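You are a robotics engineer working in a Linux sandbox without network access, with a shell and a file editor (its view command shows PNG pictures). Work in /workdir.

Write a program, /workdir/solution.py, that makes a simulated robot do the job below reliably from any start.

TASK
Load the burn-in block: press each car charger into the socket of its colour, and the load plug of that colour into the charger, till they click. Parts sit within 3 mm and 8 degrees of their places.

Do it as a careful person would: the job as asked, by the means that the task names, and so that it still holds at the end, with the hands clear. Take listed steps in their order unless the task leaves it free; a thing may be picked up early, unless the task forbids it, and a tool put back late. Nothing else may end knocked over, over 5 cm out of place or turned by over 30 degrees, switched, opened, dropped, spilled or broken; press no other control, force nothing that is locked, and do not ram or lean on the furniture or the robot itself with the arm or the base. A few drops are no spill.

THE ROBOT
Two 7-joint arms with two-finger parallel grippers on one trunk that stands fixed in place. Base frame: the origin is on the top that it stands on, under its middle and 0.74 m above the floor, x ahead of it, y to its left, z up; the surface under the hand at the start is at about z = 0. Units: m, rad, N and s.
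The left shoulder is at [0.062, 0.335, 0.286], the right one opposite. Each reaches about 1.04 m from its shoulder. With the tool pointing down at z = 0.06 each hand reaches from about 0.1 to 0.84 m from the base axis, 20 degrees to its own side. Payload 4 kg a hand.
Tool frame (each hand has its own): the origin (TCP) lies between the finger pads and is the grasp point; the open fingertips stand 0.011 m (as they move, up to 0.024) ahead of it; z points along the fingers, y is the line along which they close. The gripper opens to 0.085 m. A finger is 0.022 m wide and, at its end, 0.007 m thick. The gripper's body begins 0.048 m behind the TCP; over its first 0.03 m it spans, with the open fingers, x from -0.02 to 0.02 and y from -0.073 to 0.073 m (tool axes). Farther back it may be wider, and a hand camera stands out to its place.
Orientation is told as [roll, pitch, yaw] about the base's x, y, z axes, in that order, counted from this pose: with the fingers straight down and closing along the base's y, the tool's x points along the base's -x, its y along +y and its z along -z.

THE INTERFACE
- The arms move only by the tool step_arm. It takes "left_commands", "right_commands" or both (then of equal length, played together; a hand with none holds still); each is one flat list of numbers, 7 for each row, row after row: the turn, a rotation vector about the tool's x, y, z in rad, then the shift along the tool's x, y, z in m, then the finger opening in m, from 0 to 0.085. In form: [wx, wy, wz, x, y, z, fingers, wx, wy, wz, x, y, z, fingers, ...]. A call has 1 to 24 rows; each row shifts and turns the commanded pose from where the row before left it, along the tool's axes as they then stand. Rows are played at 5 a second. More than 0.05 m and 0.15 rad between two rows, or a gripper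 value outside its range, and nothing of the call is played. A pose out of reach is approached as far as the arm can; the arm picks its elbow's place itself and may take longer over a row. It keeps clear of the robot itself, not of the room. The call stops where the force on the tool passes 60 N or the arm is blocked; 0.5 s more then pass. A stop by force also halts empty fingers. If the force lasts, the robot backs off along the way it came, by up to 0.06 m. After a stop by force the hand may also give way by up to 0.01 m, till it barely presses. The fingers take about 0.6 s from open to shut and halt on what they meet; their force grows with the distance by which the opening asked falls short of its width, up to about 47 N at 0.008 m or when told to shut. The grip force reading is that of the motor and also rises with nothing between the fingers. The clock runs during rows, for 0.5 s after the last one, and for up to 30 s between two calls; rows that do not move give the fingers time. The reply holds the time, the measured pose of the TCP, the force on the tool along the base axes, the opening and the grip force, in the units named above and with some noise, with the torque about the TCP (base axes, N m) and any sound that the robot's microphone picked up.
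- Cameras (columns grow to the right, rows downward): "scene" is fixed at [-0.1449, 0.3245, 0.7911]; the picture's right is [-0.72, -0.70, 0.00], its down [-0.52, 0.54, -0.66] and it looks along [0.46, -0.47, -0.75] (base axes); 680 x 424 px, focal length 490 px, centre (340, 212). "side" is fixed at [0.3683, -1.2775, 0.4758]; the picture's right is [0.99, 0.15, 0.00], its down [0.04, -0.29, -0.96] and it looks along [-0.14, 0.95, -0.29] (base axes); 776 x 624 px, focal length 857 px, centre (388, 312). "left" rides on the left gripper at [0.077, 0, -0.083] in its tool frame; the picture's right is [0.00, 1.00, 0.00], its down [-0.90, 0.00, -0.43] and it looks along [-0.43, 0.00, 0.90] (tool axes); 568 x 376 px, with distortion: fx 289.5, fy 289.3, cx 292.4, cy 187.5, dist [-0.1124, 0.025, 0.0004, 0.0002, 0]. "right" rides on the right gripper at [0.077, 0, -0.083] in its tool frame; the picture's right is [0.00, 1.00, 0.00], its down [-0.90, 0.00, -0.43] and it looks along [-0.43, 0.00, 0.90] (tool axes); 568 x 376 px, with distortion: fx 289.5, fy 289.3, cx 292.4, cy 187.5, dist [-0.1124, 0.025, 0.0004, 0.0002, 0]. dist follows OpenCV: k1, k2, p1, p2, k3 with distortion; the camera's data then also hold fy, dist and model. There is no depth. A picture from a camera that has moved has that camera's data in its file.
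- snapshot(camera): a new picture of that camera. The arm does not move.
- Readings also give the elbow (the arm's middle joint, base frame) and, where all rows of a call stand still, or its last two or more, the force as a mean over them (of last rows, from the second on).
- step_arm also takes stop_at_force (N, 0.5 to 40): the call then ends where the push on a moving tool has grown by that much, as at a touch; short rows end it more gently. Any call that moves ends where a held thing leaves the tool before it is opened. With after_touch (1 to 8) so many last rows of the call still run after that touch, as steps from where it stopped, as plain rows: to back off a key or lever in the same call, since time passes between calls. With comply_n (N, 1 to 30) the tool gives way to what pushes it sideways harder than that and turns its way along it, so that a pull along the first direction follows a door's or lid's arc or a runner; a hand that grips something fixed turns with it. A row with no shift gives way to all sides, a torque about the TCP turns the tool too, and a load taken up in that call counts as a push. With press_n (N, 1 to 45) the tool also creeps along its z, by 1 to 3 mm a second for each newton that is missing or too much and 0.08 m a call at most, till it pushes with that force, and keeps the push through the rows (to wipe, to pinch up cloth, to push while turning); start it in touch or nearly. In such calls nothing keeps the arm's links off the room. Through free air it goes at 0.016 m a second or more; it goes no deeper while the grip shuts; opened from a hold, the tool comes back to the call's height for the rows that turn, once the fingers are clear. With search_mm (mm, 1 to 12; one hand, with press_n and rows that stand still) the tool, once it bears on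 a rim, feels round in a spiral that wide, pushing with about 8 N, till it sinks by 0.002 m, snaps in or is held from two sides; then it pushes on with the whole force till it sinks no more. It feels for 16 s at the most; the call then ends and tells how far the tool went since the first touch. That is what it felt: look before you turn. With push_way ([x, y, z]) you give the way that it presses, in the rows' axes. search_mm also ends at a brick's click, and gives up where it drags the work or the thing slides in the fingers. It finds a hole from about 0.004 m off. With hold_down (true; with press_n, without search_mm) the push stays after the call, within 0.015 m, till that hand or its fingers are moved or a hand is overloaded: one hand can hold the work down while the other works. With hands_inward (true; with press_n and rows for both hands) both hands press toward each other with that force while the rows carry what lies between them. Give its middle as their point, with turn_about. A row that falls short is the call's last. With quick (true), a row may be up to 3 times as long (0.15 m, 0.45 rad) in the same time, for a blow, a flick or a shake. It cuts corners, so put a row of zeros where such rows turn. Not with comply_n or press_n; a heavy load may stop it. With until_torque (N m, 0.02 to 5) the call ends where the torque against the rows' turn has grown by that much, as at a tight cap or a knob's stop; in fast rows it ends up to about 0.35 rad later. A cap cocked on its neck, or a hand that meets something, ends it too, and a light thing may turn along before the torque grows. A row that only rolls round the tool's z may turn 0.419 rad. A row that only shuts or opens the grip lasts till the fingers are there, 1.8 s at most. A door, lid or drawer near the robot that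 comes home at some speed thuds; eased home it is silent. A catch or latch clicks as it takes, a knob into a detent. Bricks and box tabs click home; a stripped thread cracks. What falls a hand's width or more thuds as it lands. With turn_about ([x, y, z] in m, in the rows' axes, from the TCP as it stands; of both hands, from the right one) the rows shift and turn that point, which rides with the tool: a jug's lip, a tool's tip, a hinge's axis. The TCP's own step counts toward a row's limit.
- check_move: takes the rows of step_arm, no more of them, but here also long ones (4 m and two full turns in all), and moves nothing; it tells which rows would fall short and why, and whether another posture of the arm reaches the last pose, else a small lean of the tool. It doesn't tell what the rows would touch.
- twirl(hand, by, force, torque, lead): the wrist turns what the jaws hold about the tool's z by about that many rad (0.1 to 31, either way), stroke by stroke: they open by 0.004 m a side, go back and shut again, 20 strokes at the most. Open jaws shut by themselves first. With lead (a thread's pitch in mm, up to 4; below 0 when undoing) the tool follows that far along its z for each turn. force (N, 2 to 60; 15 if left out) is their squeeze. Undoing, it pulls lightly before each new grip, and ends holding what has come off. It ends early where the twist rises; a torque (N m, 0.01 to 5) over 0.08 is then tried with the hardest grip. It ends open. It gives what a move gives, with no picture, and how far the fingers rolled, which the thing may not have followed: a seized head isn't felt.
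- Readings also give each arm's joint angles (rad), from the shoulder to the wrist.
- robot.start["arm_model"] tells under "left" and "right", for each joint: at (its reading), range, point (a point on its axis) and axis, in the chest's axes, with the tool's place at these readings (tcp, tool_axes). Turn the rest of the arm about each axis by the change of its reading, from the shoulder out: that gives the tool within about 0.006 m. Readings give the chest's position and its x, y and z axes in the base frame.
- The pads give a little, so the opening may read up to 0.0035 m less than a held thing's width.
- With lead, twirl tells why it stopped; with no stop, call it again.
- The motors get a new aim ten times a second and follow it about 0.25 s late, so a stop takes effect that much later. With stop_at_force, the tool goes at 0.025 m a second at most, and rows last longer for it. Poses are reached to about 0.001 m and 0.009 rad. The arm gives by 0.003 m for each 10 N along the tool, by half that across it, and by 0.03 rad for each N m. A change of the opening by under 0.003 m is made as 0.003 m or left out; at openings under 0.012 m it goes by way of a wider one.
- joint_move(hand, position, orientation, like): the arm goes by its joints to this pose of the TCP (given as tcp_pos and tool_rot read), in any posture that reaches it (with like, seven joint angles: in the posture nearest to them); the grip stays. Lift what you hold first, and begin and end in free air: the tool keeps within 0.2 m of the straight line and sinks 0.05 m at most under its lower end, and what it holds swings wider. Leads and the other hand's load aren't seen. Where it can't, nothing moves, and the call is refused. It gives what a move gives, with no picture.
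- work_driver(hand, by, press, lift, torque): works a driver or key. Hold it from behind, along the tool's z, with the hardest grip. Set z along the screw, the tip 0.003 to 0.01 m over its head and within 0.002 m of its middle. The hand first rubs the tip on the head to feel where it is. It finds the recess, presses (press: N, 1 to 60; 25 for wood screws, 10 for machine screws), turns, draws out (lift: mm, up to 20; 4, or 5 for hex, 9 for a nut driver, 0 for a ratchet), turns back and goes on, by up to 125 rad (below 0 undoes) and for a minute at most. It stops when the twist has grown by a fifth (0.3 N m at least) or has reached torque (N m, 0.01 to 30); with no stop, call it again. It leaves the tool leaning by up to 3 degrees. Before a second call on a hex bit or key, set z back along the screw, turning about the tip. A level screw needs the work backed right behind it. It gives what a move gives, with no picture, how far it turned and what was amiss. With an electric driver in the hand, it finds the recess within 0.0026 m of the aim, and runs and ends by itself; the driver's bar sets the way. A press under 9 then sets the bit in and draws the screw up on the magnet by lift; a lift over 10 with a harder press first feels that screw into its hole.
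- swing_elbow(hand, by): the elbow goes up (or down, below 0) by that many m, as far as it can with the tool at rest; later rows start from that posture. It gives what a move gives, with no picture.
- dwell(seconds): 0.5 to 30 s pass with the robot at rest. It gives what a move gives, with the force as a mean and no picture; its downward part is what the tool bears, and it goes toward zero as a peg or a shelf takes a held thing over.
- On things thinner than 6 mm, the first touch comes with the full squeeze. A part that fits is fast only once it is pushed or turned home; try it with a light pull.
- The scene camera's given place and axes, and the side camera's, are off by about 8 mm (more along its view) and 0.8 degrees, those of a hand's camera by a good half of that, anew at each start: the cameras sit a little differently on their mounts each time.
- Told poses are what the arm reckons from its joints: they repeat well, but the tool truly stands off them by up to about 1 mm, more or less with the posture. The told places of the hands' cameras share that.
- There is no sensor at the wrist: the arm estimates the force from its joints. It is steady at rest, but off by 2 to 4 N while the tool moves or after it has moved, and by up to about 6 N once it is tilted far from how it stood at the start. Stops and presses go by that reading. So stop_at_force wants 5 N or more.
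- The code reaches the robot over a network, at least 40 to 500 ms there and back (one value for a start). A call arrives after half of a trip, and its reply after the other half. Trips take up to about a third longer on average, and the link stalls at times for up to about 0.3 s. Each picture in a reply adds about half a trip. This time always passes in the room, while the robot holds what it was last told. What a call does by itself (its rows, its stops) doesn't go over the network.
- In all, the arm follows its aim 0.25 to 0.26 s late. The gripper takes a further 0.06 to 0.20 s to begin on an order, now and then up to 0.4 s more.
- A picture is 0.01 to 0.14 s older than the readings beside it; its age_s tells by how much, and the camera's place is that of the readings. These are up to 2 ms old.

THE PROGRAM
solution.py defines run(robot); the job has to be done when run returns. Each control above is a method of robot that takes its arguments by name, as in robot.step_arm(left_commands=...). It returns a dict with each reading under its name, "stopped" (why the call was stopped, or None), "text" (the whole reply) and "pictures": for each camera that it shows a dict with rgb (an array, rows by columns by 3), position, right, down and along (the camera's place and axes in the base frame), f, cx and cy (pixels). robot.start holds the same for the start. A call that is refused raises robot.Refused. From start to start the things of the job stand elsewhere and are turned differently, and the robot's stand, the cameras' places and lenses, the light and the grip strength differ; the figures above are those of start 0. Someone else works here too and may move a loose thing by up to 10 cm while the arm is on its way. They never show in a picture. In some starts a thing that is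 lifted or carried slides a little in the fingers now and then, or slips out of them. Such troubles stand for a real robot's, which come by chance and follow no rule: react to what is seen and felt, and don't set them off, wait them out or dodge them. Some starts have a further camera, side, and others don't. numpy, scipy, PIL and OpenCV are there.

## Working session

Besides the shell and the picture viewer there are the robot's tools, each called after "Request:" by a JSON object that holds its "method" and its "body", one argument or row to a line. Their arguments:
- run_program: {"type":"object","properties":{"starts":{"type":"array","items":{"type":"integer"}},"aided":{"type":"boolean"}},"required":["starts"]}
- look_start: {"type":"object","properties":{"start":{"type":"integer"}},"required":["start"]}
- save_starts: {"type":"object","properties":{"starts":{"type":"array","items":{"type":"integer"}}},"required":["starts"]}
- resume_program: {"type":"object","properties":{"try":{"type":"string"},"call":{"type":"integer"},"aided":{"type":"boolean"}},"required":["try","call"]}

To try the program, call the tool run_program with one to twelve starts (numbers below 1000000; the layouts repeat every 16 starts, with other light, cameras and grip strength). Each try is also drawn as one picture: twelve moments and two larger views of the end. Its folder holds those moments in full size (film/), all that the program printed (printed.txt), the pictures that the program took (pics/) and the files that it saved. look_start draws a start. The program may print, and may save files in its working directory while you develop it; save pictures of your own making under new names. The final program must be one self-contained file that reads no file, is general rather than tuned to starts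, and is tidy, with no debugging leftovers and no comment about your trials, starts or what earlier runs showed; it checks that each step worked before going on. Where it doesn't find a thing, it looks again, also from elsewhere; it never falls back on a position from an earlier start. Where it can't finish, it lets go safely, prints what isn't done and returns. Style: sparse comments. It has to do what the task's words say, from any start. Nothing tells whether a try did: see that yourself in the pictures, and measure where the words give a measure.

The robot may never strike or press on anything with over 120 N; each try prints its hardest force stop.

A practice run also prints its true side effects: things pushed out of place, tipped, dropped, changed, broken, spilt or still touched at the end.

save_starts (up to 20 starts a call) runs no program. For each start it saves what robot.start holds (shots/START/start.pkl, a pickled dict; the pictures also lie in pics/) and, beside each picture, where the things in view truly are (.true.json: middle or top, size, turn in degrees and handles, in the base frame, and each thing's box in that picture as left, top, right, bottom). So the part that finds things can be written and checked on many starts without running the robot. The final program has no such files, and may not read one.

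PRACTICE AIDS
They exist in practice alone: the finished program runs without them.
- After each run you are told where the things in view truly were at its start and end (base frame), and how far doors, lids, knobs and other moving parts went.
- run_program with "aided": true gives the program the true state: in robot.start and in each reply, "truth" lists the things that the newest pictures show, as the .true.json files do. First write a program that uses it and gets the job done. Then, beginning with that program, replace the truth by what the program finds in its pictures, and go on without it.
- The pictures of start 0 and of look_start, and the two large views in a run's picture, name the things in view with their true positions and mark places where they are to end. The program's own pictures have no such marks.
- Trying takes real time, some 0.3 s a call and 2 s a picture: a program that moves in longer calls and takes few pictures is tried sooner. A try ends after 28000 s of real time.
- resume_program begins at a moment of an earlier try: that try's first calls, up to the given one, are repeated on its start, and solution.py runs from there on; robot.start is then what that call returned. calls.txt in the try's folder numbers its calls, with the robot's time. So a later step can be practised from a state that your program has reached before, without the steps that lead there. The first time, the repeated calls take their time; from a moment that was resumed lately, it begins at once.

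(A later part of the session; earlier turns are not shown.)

View /workdir/pics/a.png

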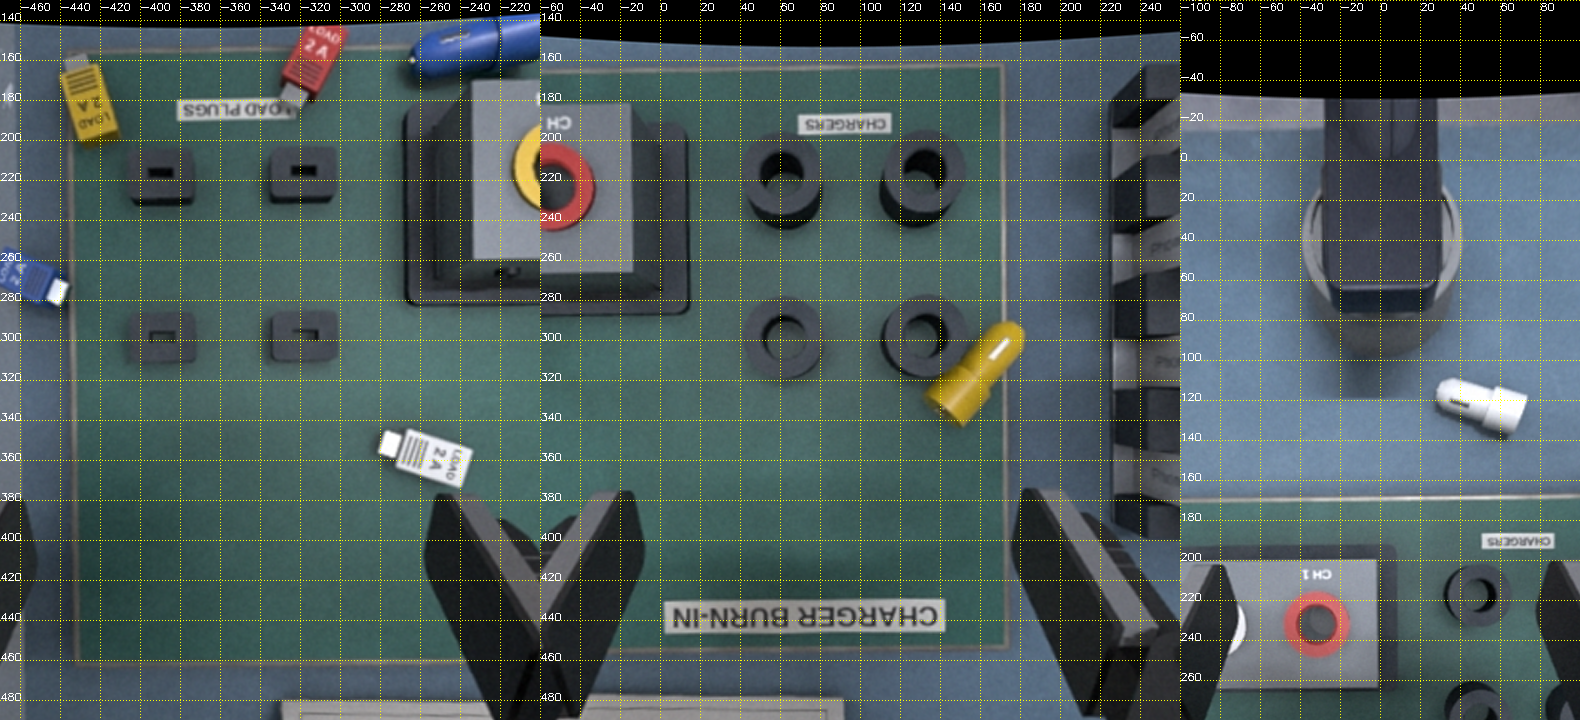

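```bash
cd /workdir
mkdir -p src dev; cat > src/10_motion.py <<'E'
"""Loads the burn-in block: each charger into its socket, then each load plug into its charger."""
import itertools
from dataclasses import dataclass, field

import cv2
import numpy as np
from scipy.optimize import least_squares
from scipy.spatial.transform import Rotation

UP = np.array([0.0, 0.0, 1.0])
TOOL_DOWN = np.diag([-1.0, 1.0, -1.0])
CAMERA_AT = np.array([0.077, 0.0, -0.083])
CAMERA_AXES = np.array([[0.0, -0.9028, -0.43], [1.0, 0.0, 0.0], [0.0, -0.43, 0.9028]])
WIDE_OPEN = 0.085

# The fixture, in the block's frame: origin on the bench under its middle, y along the sockets.
MAT_Z, BLOCK_Z, SOCKET_Z = 0.012, 0.060, 0.063
SOCKET_RADIUS, SOCKET_PITCH = 0.019, 0.060
RINGS = [(x, y) for x in (-0.015, 0.065) for y in (0.19, 0.26)]
HOLDERS = [(x, -y) for x, y in RINGS]


class Setback(Exception):
    """A step did not work; the caller may look again and retry."""


# ---------------------------------------------------------------- geometry

def unit(v):
    v = np.asarray(v, float)
    return v / np.linalg.norm(v, axis=-1, keepdims=True)


def turn(axis, angle):
    return Rotation.from_rotvec(np.asarray(axis, float) * angle).as_matrix()


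def frame(z, y=None):
    """Axes with the given z, and y as near to the given one as can be."""
    z = unit(z)
    y = np.eye(3)[np.argmin(np.abs(z))] if y is None else np.asarray(y, float)
    y = unit(y - z * (z @ y))
    return np.column_stack([np.cross(y, z), y, z])


def angle_about(axis, a, b):
    return np.arctan2(axis @ np.cross(a, b), a @ b - (a @ axis) * (b @ axis))


def wrap(angle, period=2 * np.pi):
    return (angle + period / 2) % period - period / 2


@dataclass
class Pose:
    p: np.ndarray
    R: np.ndarray = field(default_factory=lambda: np.eye(3))

    def __matmul__(self, other):
        return Pose(self.p + self.R @ other.p, self.R @ other.R)

    def __call__(self, points):
        return np.asarray(points) @ self.R.T + self.p

    def inv(self):
        return Pose(-self.R.T @ self.p, self.R.T)

    def shifted(self, by):
        return Pose(self.p + by, self.R)

    def nudged(self, six):
        return self @ Pose(np.asarray(six[:3], float), turn(six[3:6], 1.0))


@dataclass
class Solid:
    """A box whose edges along z are rounded; with full rounding, a cylinder."""
    pose: Pose
    half: tuple
    rounding: float = 0.0


def box(pose, low, high, rounding=0.0):
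    low, high = np.array(low, float), np.array(high, float)
    return Solid(pose @ Pose((low + high) / 2), (high - low) / 2, rounding)


def rod(a, b, radius):
    a, b = np.array(a, float), np.array(b, float)
    return Solid(Pose((a + b) / 2, frame(b - a)), (radius, radius, np.linalg.norm(b - a) / 2), radius)


class Obstacles:
    def __init__(self, solids):
        self.R = np.array([s.pose.R for s in solids])
        self.origin = np.array([s.pose.p @ s.pose.R for s in solids])
        self.rounding = np.array([s.rounding for s in solids])
        self.core = np.array([s.half for s in solids]) - np.outer(self.rounding, [1, 1, 0])

    def distances(self, points, which=slice(None)):
        d = np.abs(points @ self.R[which] - self.origin[which, None]) - self.core[which, None]
        x, y, z = d[..., 0], d[..., 1], d[..., 2]
        side = np.hypot(np.maximum(x, 0), np.maximum(y, 0)) + np.minimum(np.maximum(x, y), 0)
        side -= self.rounding[which, None]
        return np.hypot(np.maximum(side, 0), np.maximum(z, 0)) + np.minimum(np.maximum(side, z), 0)

    def gap(self, points, radii=0.0):
        """The least distance from these spheres to any solid, up to 5 cm."""
        middle = points.mean(0)
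        reach = np.max(np.linalg.norm(points - middle, axis=1) + radii)
        near = self.distances(middle[None])[:, 0] < reach + 0.05
        return min(0.05, (self.distances(points, near) - radii).min()) if near.any() else 0.05


def fixture_solids(block):
    solids = [box(block, (-0.35, -0.37, -0.05), (0.49, 1.35, 0.0)),
              box(block, (-0.085, -0.31, -0.01), (0.235, 0.31, MAT_Z)),
              box(block, (-0.048, -0.146, 0.0), (0.048, 0.146, 0.018), 0.006),
              box(block, (-0.0375, -0.125, 0.0), (0.0375, 0.125, BLOCK_Z)),
              box(block, (-0.019, -0.109, 0.0), (0.019, 0.109, SOCKET_Z), 0.019),
              box(block, (0.03, -0.115, 0.025), (0.046, -0.095, 0.047))]
    solids += [rod(block((x, y, 0.0)), block((x, y, 0.038)), 0.019) for x, y in RINGS]
    solids += [box(block, (x - 0.012, y - 0.016, 0.0), (x + 0.012, y + 0.016, 0.026), 0.004) for x, y in HOLDERS]
    return solids


def room_solids(block):
    """The wall, its shelf, the leaflets and the rack of boxes round the fixture."""
    slope = block @ Pose(np.array([0.245, 0.0, 0.0]), turn((0, 1, 0), 0.56))
    return [box(block, (0.48, -1.5, -0.8), (0.8, 1.5, 1.5)),
            box(block, (0.11, -0.29, 0.725), (0.6, 0.6, 1.0)),
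            box(block, (0.36, -0.24, 0.55), (0.6, 0.5, 0.8)),
            box(slope, (0.0, -0.25, -0.01), (0.2, 0.25, 0.325)),
            box(slope, (0.0, 0.4, -0.01), (0.2, 1.1, 0.325)),
            box(block, (-0.07, 0.368, 0.0), (0.17, 0.562, 0.036)),
            box(block, (-0.053, 0.378, 0.0), (0.153, 0.55, 0.133))]


def stand_solids():
    """The camera mast between the arms."""
    return [rod((0, 0, 0), (0, 0, 0.1), 0.052),
            box(Pose(np.zeros(3)), (-0.11, -0.032, 0.09), (0.08, 0.032, 0.128)),
            rod((-0.005, 0, 0.12), (-0.17, 0, 0.77), 0.03),
            rod((-0.14, -0.08, 0.86), (-0.14, 0.08, 0.86), 0.09)]


# ---------------------------------------------------------------- the hand's shape

def lattice(xs, ys, zs):
    return np.array(list(itertools.product(xs, ys, zs)), float)


def fingertip(opening):
    """How far the fingertips stand ahead of the TCP."""
    return np.sqrt(0.0572 ** 2 - (opening / 2 - 0.005) ** 2) - 0.033


def finger_points(opening):
    tip, half = fingertip(opening), opening / 2
    points = []
    for back, thick, wide in ((0, 7, 11), (4, 7.5, 11), (9, 8, 11), (15, 10, 11), (22, 12, 11), (29, 15, 12),
                              (34, 20, 20), (38, 27, 20), (46, 33, 20)):
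        ys = half + np.linspace(0, thick, 2 + int(thick > 14)) / 1000
        points.append(lattice(np.linspace(-wide, wide, 5) / 1000, ys, [tip - back / 1000]))
    knuckle = lattice(np.linspace(-0.02, 0.02, 5), [0.065 + 0.1 * opening], [-0.062])
    points += [knuckle + (points[-1][2::3] - knuckle) * share for share in (-0.3, 0.0, 0.33, 0.66)]
    points = np.vstack(points)
    return np.vstack([points, points * [1, -1, 1]])


def body_spheres():
    """The gripper's body with its side box and cameras, and the wrist, as x, y, z, radius."""
    groups = [(lattice([0], [-0.022, 0, 0.022], [-0.066, -0.085]), 0.022),
              (lattice([-0.044], [-0.01, 0.01], [-0.091, -0.109]), 0.014),
              (lattice([0.081], [0], [-0.096]), 0.023),
              (lattice([0.052], [0], [-0.113]), 0.012),
              (lattice([0.066], [-0.033, -0.011, 0.011, 0.033], [-0.149]), 0.02),
              (lattice([0], [0], np.arange(-0.125, -0.3, -0.028)), 0.046)]
    return np.vstack([np.column_stack([c, np.full(len(c), r)]) for c, r in groups])


BODY = body_spheres()


# ---------------------------------------------------------------- kinematics

class Chain:
    UPPER_ARM, FOREARM, HAND = 0.421, 0.3143, 0.3095

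    def __init__(self, start, name):
        model = start["arm_model"][name]
        chest = Pose(np.array(start["chest position"]), np.array(start["chest axes"]).T)
        self.zero = np.array(model["at"])
        self.low, self.high = np.array(model["range"]).T
        self.points = chest(model["point"])
        self.axes = unit(np.array(model["axis"]) @ chest.R.T)
        self.tool = chest @ Pose(np.array(model["tcp"]), frame(model["tool_axes"][2], model["tool_axes"][1]))
        self.cross = np.array([np.cross(np.eye(3), a) for a in self.axes])
        self.cross2 = self.cross @ self.cross
        self.shoulder = np.append(self.points[0, :2], self.points[1, 2])

    def forward(self, q):
        """The tool's pose, and a point on each joint's axis and that axis."""
        d = (q - self.zero)[:, None, None]
        turns = np.eye(3) + np.sin(d) * self.cross + (1 - np.cos(d)) * self.cross2
        R, p = np.eye(3), np.zeros(3)
        points, axes = np.empty((7, 3)), np.empty((7, 3))
        for i in range(7):
            points[i], axes[i] = R @ self.points[i] + p, R @ self.axes[i]
            R = R @ turns[i]
            p = points[i] - R @ self.points[i]
        return Pose(p, R) @ self.tool, points, axes

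    def slack(self, q):
        return np.minimum(q - self.low, self.high - q)

    def inverse(self, pose, swivel):
        """The elbow-up posture with the third joint at `swivel`, or None."""
        wrist = pose.p - self.HAND * pose.R[:, 2]
        d = wrist - self.shoulder
        a, b = self.UPPER_ARM, self.FOREARM
        cosine = (d @ d - a * a - b * b) / (2 * a * b)
        if not np.cos(self.high[3]) < cosine < 0.97:
            return None
        bend = np.arccos(cosine)
        lean = np.arctan2(np.hypot(d[0], d[1]), d[2]) - np.arctan2(b * np.sin(bend), a + b * cosine)
        q = np.array([np.arctan2(d[1], d[0]) * np.sign(self.axes[0, 2]), lean, swivel, bend, 0.0, 1.0, 0.0])
        moving = [0, 1, 3]
        for _ in range(12):
            _, points, axes = self.forward(q)
            miss = wrist - points[5]
            if miss @ miss < 1e-8:
                break
            step = np.linalg.lstsq(np.cross(axes[moving], points[5] - points[moving]).T, miss, rcond=None)[0]
            q[moving] += step * min(1.0, 0.5 / np.abs(step).max())
        else:
            return None
        q[4] += angle_about(axes[4], axes[5], np.cross(points[5] - points[4], pose.R[:, 2]))
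        for joint, column in ((5, 2), (6, 0)):
            tool, _, axes = self.forward(q)
            q[joint] += angle_about(axes[joint], tool.R[:, column], pose.R[:, column])
        q = wrap(q)
        return q if self.slack(q).min() > 0 else None


# ---------------------------------------------------------------- an arm

class Arm:
    SLACK = np.array([0.3, 0.2, 0.3, 0.03, 0.3, 0.08, 0.22])

    def __init__(self, robot, name):
        self.robot, self.name = robot, name
        self.chain = Chain(robot.start, name)
        self.opening = WIDE_OPEN
        self.load = np.empty((0, 3))
        self.mount = Pose(np.zeros(3))
        self.obstacles = None
        self.sounds = []
        self.read(robot.start)
        self.aim = self.pose

    def read(self, reply):
        def value(key):
            return np.array(reply[f"{self.name}_{key}"], float)

        self.pose = Pose(value("tcp_pos"), Rotation.from_euler("xyz", value("tool_rot")).as_matrix() @ TOOL_DOWN)
        self.q, self.force, self.width = value("joint angles"), value("force"), float(value("grip_width"))
        self.stopped = reply["stopped"]
        if reply.get("heard"):
            self.sounds.append(str(reply["heard"]))

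    def solids(self):
        _, points, _ = self.chain.forward(self.q)
        hand = box(self.pose, (-0.055, -0.075, -0.17), (0.1, 0.075, 0.025))
        return [rod(points[1], points[3], 0.06), rod(points[3], points[5], 0.055),
                rod(points[5], self.pose.p, 0.05), hand]

    def pedestal(self):
        return rod(self.chain.shoulder * [1, 1, 0], self.chain.shoulder + 0.05 * UP, 0.05)

    # -- planning

    def hand_gap(self, pose, opening=None, loaded=True):
        fingers = finger_points(max(self.opening, self.width) if opening is None else opening)
        points = np.vstack([fingers, self.load]) if loaded else fingers
        return min(self.obstacles.gap(pose(points)), self.body_gap(pose))

    def body_gap(self, pose):
        return self.obstacles.gap(pose(BODY[:, :3]), BODY[:, 3])

    def link_gap(self, q):
        tool, points, _ = self.chain.forward(q)
        upper = np.linspace(points[1], points[3], 9)
        links = np.vstack([upper[3:], np.linspace(points[3], points[5], 7)])
        folded = np.linalg.norm(tool(BODY[:, :3])[:, None] - upper, axis=2).min(1) - BODY[:, 3] - 0.05
        return min(self.obstacles.gap(links, 0.055), folded.min())

    def gap(self, q):
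        return min(self.link_gap(q), self.hand_gap(self.chain.forward(q)[0]))

    def posture(self, *poses, near=None):
        """The best posture for the first pose that also serves the others, as (cost, joints), or None."""
        near = self.q if near is None else near
        found = []
        for swivel in (0.0, 0.45, -0.45, 0.9, -0.9):
            qs = list(itertools.takewhile(self.suits, (self.chain.inverse(p, swivel) for p in poses)))
            if len(qs) == len(poses) and np.ptp(qs, axis=0).max() < 1.7:
                found.append((np.abs(qs[0] - near).max() + 2 * abs(swivel), qs[0]))
            if found and found[-1][0] < 2 * abs(swivel) + 1.0:
                break
        return min(found, key=lambda item: item[0], default=None)

    def suits(self, q):
        return (q is not None and (self.chain.slack(q) > self.SLACK).all() and q[5] > 0.25
                and self.link_gap(q) > 0.015)

    def clear_way(self, a, b, margin):
        count = int(np.abs(b - a) @ [25, 25, 15, 20, 10, 12, 5]) + 3
        shares = np.random.default_rng(0).permutation(np.linspace(0, 1, count))
        return all(self.gap(a + (b - a) * s) > margin for s in shares)

    def raised(self, q, height):
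        pose = self.chain.forward(q)[0]
        for outward in (0.0, 0.05, 0.1):
            shift = height * UP + outward * unit((pose.p - self.chain.shoulder) * [1, 1, 0])
            above = self.chain.inverse(pose.shifted(shift), q[2])
            if above is not None and np.abs(above - q).max() < 1.2:
                return above
        return q

    def routes(self, start, goal):
        yield [goal]
        for height in (0.05, 0.1, 0.17):
            a, b = self.raised(start, height), self.raised(goal, height)
            yield from ([a, goal], [b, goal], [a, b, goal])
        rng = np.random.default_rng(1)
        for _ in range(150):
            a, b = self.raised(start, rng.uniform(0, 0.15)), self.raised(goal, rng.uniform(0, 0.15))
            via = np.clip(a + (b - a) * rng.uniform(0, 1, 7) + rng.normal(0, 0.25, 7),
                          self.chain.low + 0.1, self.chain.high - 0.1)
            yield [a, via, b, goal]

    def hops(self, a, b):
        """Splits a joint motion till the tool stays near a straight line in each piece."""
        line = np.array([self.chain.forward(q)[0].p for q in np.linspace(a, b, 9)])
        bulge = np.linalg.norm(line - np.linspace(line[0], line[-1], 9), axis=1).max()
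        if bulge < 0.1 and line[:, 2].min() > min(line[0, 2], line[-1, 2]) - 0.02:
            return [b]
        return self.hops(a, (a + b) / 2) + self.hops((a + b) / 2, b)

    # -- moving

    def travel(self, pose, goal):
        """Goes through free air to `pose` in the posture `goal`."""
        margin = min(0.02, 0.8 * self.gap(self.q) - 0.002, 0.8 * self.gap(goal) - 0.002)
        for route in self.routes(self.q, goal):
            legs = list(zip([self.q] + route, route))
            if all(self.gap(b) > margin for _, b in legs) and all(self.clear_way(*leg, margin) for leg in legs):
                break
        else:
            raise Setback("no clear way for the arm")
        for q in [q for a, b in legs if a is not b for q in self.hops(a, b)]:
            target = pose if q is goal else self.chain.forward(q)[0]
            angles = Rotation.from_matrix(target.R @ TOOL_DOWN).as_euler("xyz")
            try:
                self.read(self.robot.joint_move(hand=self.name, position=target.p.tolist(),
                                                orientation=angles.tolist(), like=q.tolist()))
            except self.robot.Refused as refusal:
                raise Setback(f"a move was refused: {refusal}") from None
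            self.aim = self.pose if self.stopped else target
            if self.stopped:
                raise Setback(self.stopped)

    def go(self, pose, *later):
        choice = self.posture(pose, *later)
        if choice is None:
            raise Setback("out of reach")
        self.travel(pose, choice[1])

    def slide(self, pose, step=0.02, rows=1, **options):
        """Moves the tool in a straight line; tells whether it got there without a stop."""
        spin = Rotation.from_matrix(self.aim.R.T @ pose.R).as_rotvec()
        shift = pose.p - self.aim.p
        rows = int(np.clip(np.ceil(max(np.linalg.norm(shift) / step, np.linalg.norm(spin) / 0.1)), rows, 24))
        commands = []
        for i in range(rows):
            R = self.aim.R @ turn(spin, i / rows)
            commands += [*spin / rows, *R.T @ shift / rows, self.opening]
        self.read(self.robot.step_arm(**{f"{self.name}_commands": [float(c) for c in commands]}, **options))
        self.aim = self.pose if self.stopped else pose
        return not self.stopped

    def fingers(self, opening):
        self.opening = float(np.clip(opening, 0.0, WIDE_OPEN))
        self.slide(self.aim, rows=3)

    def camera_pose(self, tool):
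        return tool @ Pose(CAMERA_AT, CAMERA_AXES) @ self.mount
E
cat > build.sh <<'E'
#!/bin/bash
cd /workdir; cat src/*.py "$@" > solution.py; python3 -m py_compile solution.py
E
chmod +x build.sh
cat > dev/collect.py <<'E'


def things(robot, reply):
    t = reply['truth']
    return t if isinstance(t, list) else t['things']

def views(arm, target, dist, seen):
    out = []
    for yaw, pitch, roll in itertools.product(np.arange(12) * np.pi / 6, (0.45, 0.15, -0.15, 0.75), (0, 0.4, -0.4)):
        R = turn(UP, yaw) @ turn((0, 1, 0), pitch) @ turn((1, 0, 0), roll) @ TOOL_DOWN
        cam = arm.camera_pose(Pose(np.zeros(3), R))
        for side in (0, 0.45, -0.45):
            ray = cam.R @ unit([side, -0.15, 1])
            if ray[2] > -0.75 or any(ray @ s > 0.9 for s in seen): continue
            pose = Pose(target - ray * dist - cam.p, R)
            c = 1.5 * (1 + ray[2]) + 0.3 * abs(side) + 0.5 * np.linalg.norm(Rotation.from_matrix(R @ arm.pose.R.T).as_rotvec())
            out.append((c, pose, ray))
    out.sort(key=lambda o: o[0])
    good = []
    for c, pose, ray in out:
        if arm.hand_gap(pose) < 0.02: continue
        if arm.obstacles.gap(target - np.outer(np.linspace(0.03, dist, 20), ray)) < 0.008: continue
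        q = arm.posture(pose)
        if q: good.append((c + 0.4 * q[0], pose, ray, q[1]))
        if len(good) >= 6: break
    return min(good, key=lambda o: o[0], default=None)

def run(robot):
    import pickle, json
    a, b = Arm(robot, 'right'), Arm(robot, 'left')
    T = {}
    def note(r):
        for t in things(robot, r): T[t['name'], tuple(np.round(t['centre'][:2], 2))] = t
    note(robot.start); note(robot.snapshot(camera='scene'))
    lf = [t for t in T.values() if t['name'] == 'blue-sealed box'][0]['centre']
    block = Pose(np.array([lf[0] - 0.079, lf[1] - 0.465, 0]))
    base = fixture_solids(block) + room_solids(block) + stand_solids() + [a.pedestal(), b.pedestal()]
    for arm in (a, b):
        arm.slide(Pose(np.array([min(arm.pose.p[0], 0.42), arm.pose.p[1], 0.26]), TOOL_DOWN), step=0.04)
    b.obstacles = Obstacles(base + a.solids())
    b.go(Pose(np.array([0.12, 0.72, 0.27]), turn(UP, 0.5) @ TOOL_DOWN))
    a.obstacles = Obstacles(base + b.solids())
    log = []
    def snap(tag):
        r = robot.snapshot(camera='right'); note(r)
        log.append(dict(tag=tag, pic=r['pictures']['right'], truth=things(robot, r), q=a.q, block=block.p, width=a.width))
    def tool(p, yaw, pitch): return Pose(np.array(p), turn(UP, yaw) @ turn((0, 1, 0), pitch) @ TOOL_DOWN)
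    for p in ((0.40, -0.40, 0.27), (0.38, -0.2, 0.27), (0.38, 0.05, 0.27)):
        try: a.go(tool(p, np.pi, 0)); snap('survey')
        except Setback as e: print('survey', p, e)
    for p, yaw, pitch in (((0.03, 0.2, 0.2), np.pi, -0.1), ((0.02, 0, 0.2), np.pi, -0.2), ((0.08, -0.22, 0.2), np.pi, -0.1), ((0.08, 0.0, 0.14), np.pi, 0.1),
                          ((0.03, -0.2, 0.2), 0, 0.5), ((0.02, 0, 0.2), 0, 0.5), ((0.0, 0.22, 0.2), 0, 0.5), ((0.05, 0, 0.14), np.pi/2, 0.3), ((0.05, 0, 0.14), -np.pi/2, 0.3)):
        try: a.go(tool(block(p), yaw, pitch)); snap('survey')
        except Setback as e: print('survey', p, e)
    parts = []
    for t in T.values():
        if t['name'] in ('car charger', 'load plug') and not any(np.linalg.norm(np.subtract(t['centre'], u['centre'])) < 0.02 for u in parts): parts.append(t)
    for t in sorted(parts, key=lambda t: t['centre'][1]):
        seen = []
        for k in range(2):
            v = views(a, np.array(t['centre']), 0.19, seen)
            if v is None: print('no view', t['centre']); break
            try: a.travel(v[1], v[3])
            except Setback as e: print('view', t['centre'], e); break
            seen.append(v[2]); snap(t)
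    pickle.dump(log, open('log.pkl', 'wb'))
    print(len(parts), len(log))
E
./build.sh dev/collect.py
```

```text
(no output)
```

Request:
{"method": "run_program", "body": {
  "starts": [0],
  "aided": true
}}

```text
start 0: the program ran to its end; ended at 141 s after 66 calls; force stops 0; side effects: none; picture: runs/010_start0/film.png
truly, at the start (base frame, m): car charger middle [0.38, -0.156, 0.024], turned 23.0 degrees; load plug middle [0.166, -0.316, 0.018], turned -118.0 degrees; car charger middle [0.088, 0.065, 0.012], turned -26.0 degrees; load plug middle [0.36, -0.262, 0.018], turned 161.0 degrees; car charger middle [0.161, -0.238, 0.024], turned -142.0 degrees; load plug middle [0.27, -0.456, 0.013], turned -26.0 degrees; car charger middle [0.316, 0.16, 0.024], turned -170.0 degrees; load plug middle [0.18, -0.426, 0.018], turned 106.0 degrees; burn-in leaflet middle [0.591, -0.123, 0.133], turned -91.0 degrees; orange-sealed box middle [0.372, 0.333, 0.067], turned -90.0 degrees; burn-in block middle [0.235, -0.13, 0.038], turned -90.0 degrees; blue-sealed box middle [0.314, 0.335, 0.067], turned -90.0 degrees; burn-in pallet middle [0.31, -0.13, 0.019], turned -90.0 degrees; red-sealed box middle [0.256, 0.333, 0.067], turned -90.0 degrees; ribbed foam stand middle [0.285, 0.335, 0.017], turned -90.0 degrees; green-sealed box middle [0.198, 0.335, 0.067], turned -90.0 degrees
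truly, at the end (base frame, m): car charger middle [0.38, -0.156, 0.024], turned 23.0 degrees; load plug middle [0.166, -0.316, 0.018], turned -118.0 degrees; car charger middle [0.088, 0.065, 0.012], turned -26.0 degrees; load plug middle [0.36, -0.262, 0.018], turned 161.0 degrees; car charger middle [0.161, -0.238, 0.024], turned -142.0 degrees; load plug middle [0.27, -0.456, 0.013], turned -26.0 degrees; car charger middle [0.316, 0.16, 0.024], turned -170.0 degrees; load plug middle [0.18, -0.426, 0.018], turned 106.0 degrees; orange-sealed box middle [0.372, 0.333, 0.067], turned -90.0 degrees; blue-sealed box middle [0.314, 0.335, 0.067], turned -90.0 degrees; ribbed foam stand middle [0.285, 0.335, 0.017], turned -90.0 degrees; red-sealed box middle [0.256, 0.333, 0.067], turned -90.0 degrees; green-sealed box middle [0.198, 0.335, 0.067], turned -90.0 degrees; export carton left bottom flap middle [0.2, 0.765, 0.008], turned to 0.0 degrees (shut 90.0, open 0.0); export carton back bottom flap middle [0.196, 0.585, 0.011], turned to 0.0 degrees (shut 90.0, open 0.0); export carton left wall middle [0.31, 0.765, 0.008], turned to 2.0 degrees (shut 90.0, open 0.0)
truly, parts that move: export carton right top flap turns from 90 (shut) to 0 (open) degrees: -0 at the start, -0 to -0 on the way, -0 at the end; export carton back top flap turns from 90 (shut) to 0 (open) degrees: 0 at the start, 0 to 0 on the way, 0 at the end; export carton right wall turns from 90 (shut) to 0 (open) degrees: 2 at the start, 2 to 2 on the way, 2 at the end; export carton back wall turns from 90 (shut) to 0 (open) degrees: 178 at the start, 178 to 178 on the way, 178 at the end; export carton left bottom flap turns from 90 (shut) to 0 (open) degrees: 0 at the start, 0 to 0 on the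 way, 0 at the end; export carton back bottom flap turns from 90 (shut) to 0 (open) degrees: 0 at the start, 0 to 0 on the way, 0 at the end; export carton left wall turns from 90 (shut) to 0 (open) degrees: 2 at the start, 2 to 2 on the way, 2 at the end; export carton left top flap turns from 90 (shut) to 0 (open) degrees: 0 at the start, 0 to 0 on the way, 0 at the end
8 28
```

```bash
cd /workdir; ls runs/010_start0
```

```text
calls.txt
film
film.png
log.pkl
pics
printed.txt
solution.py
```

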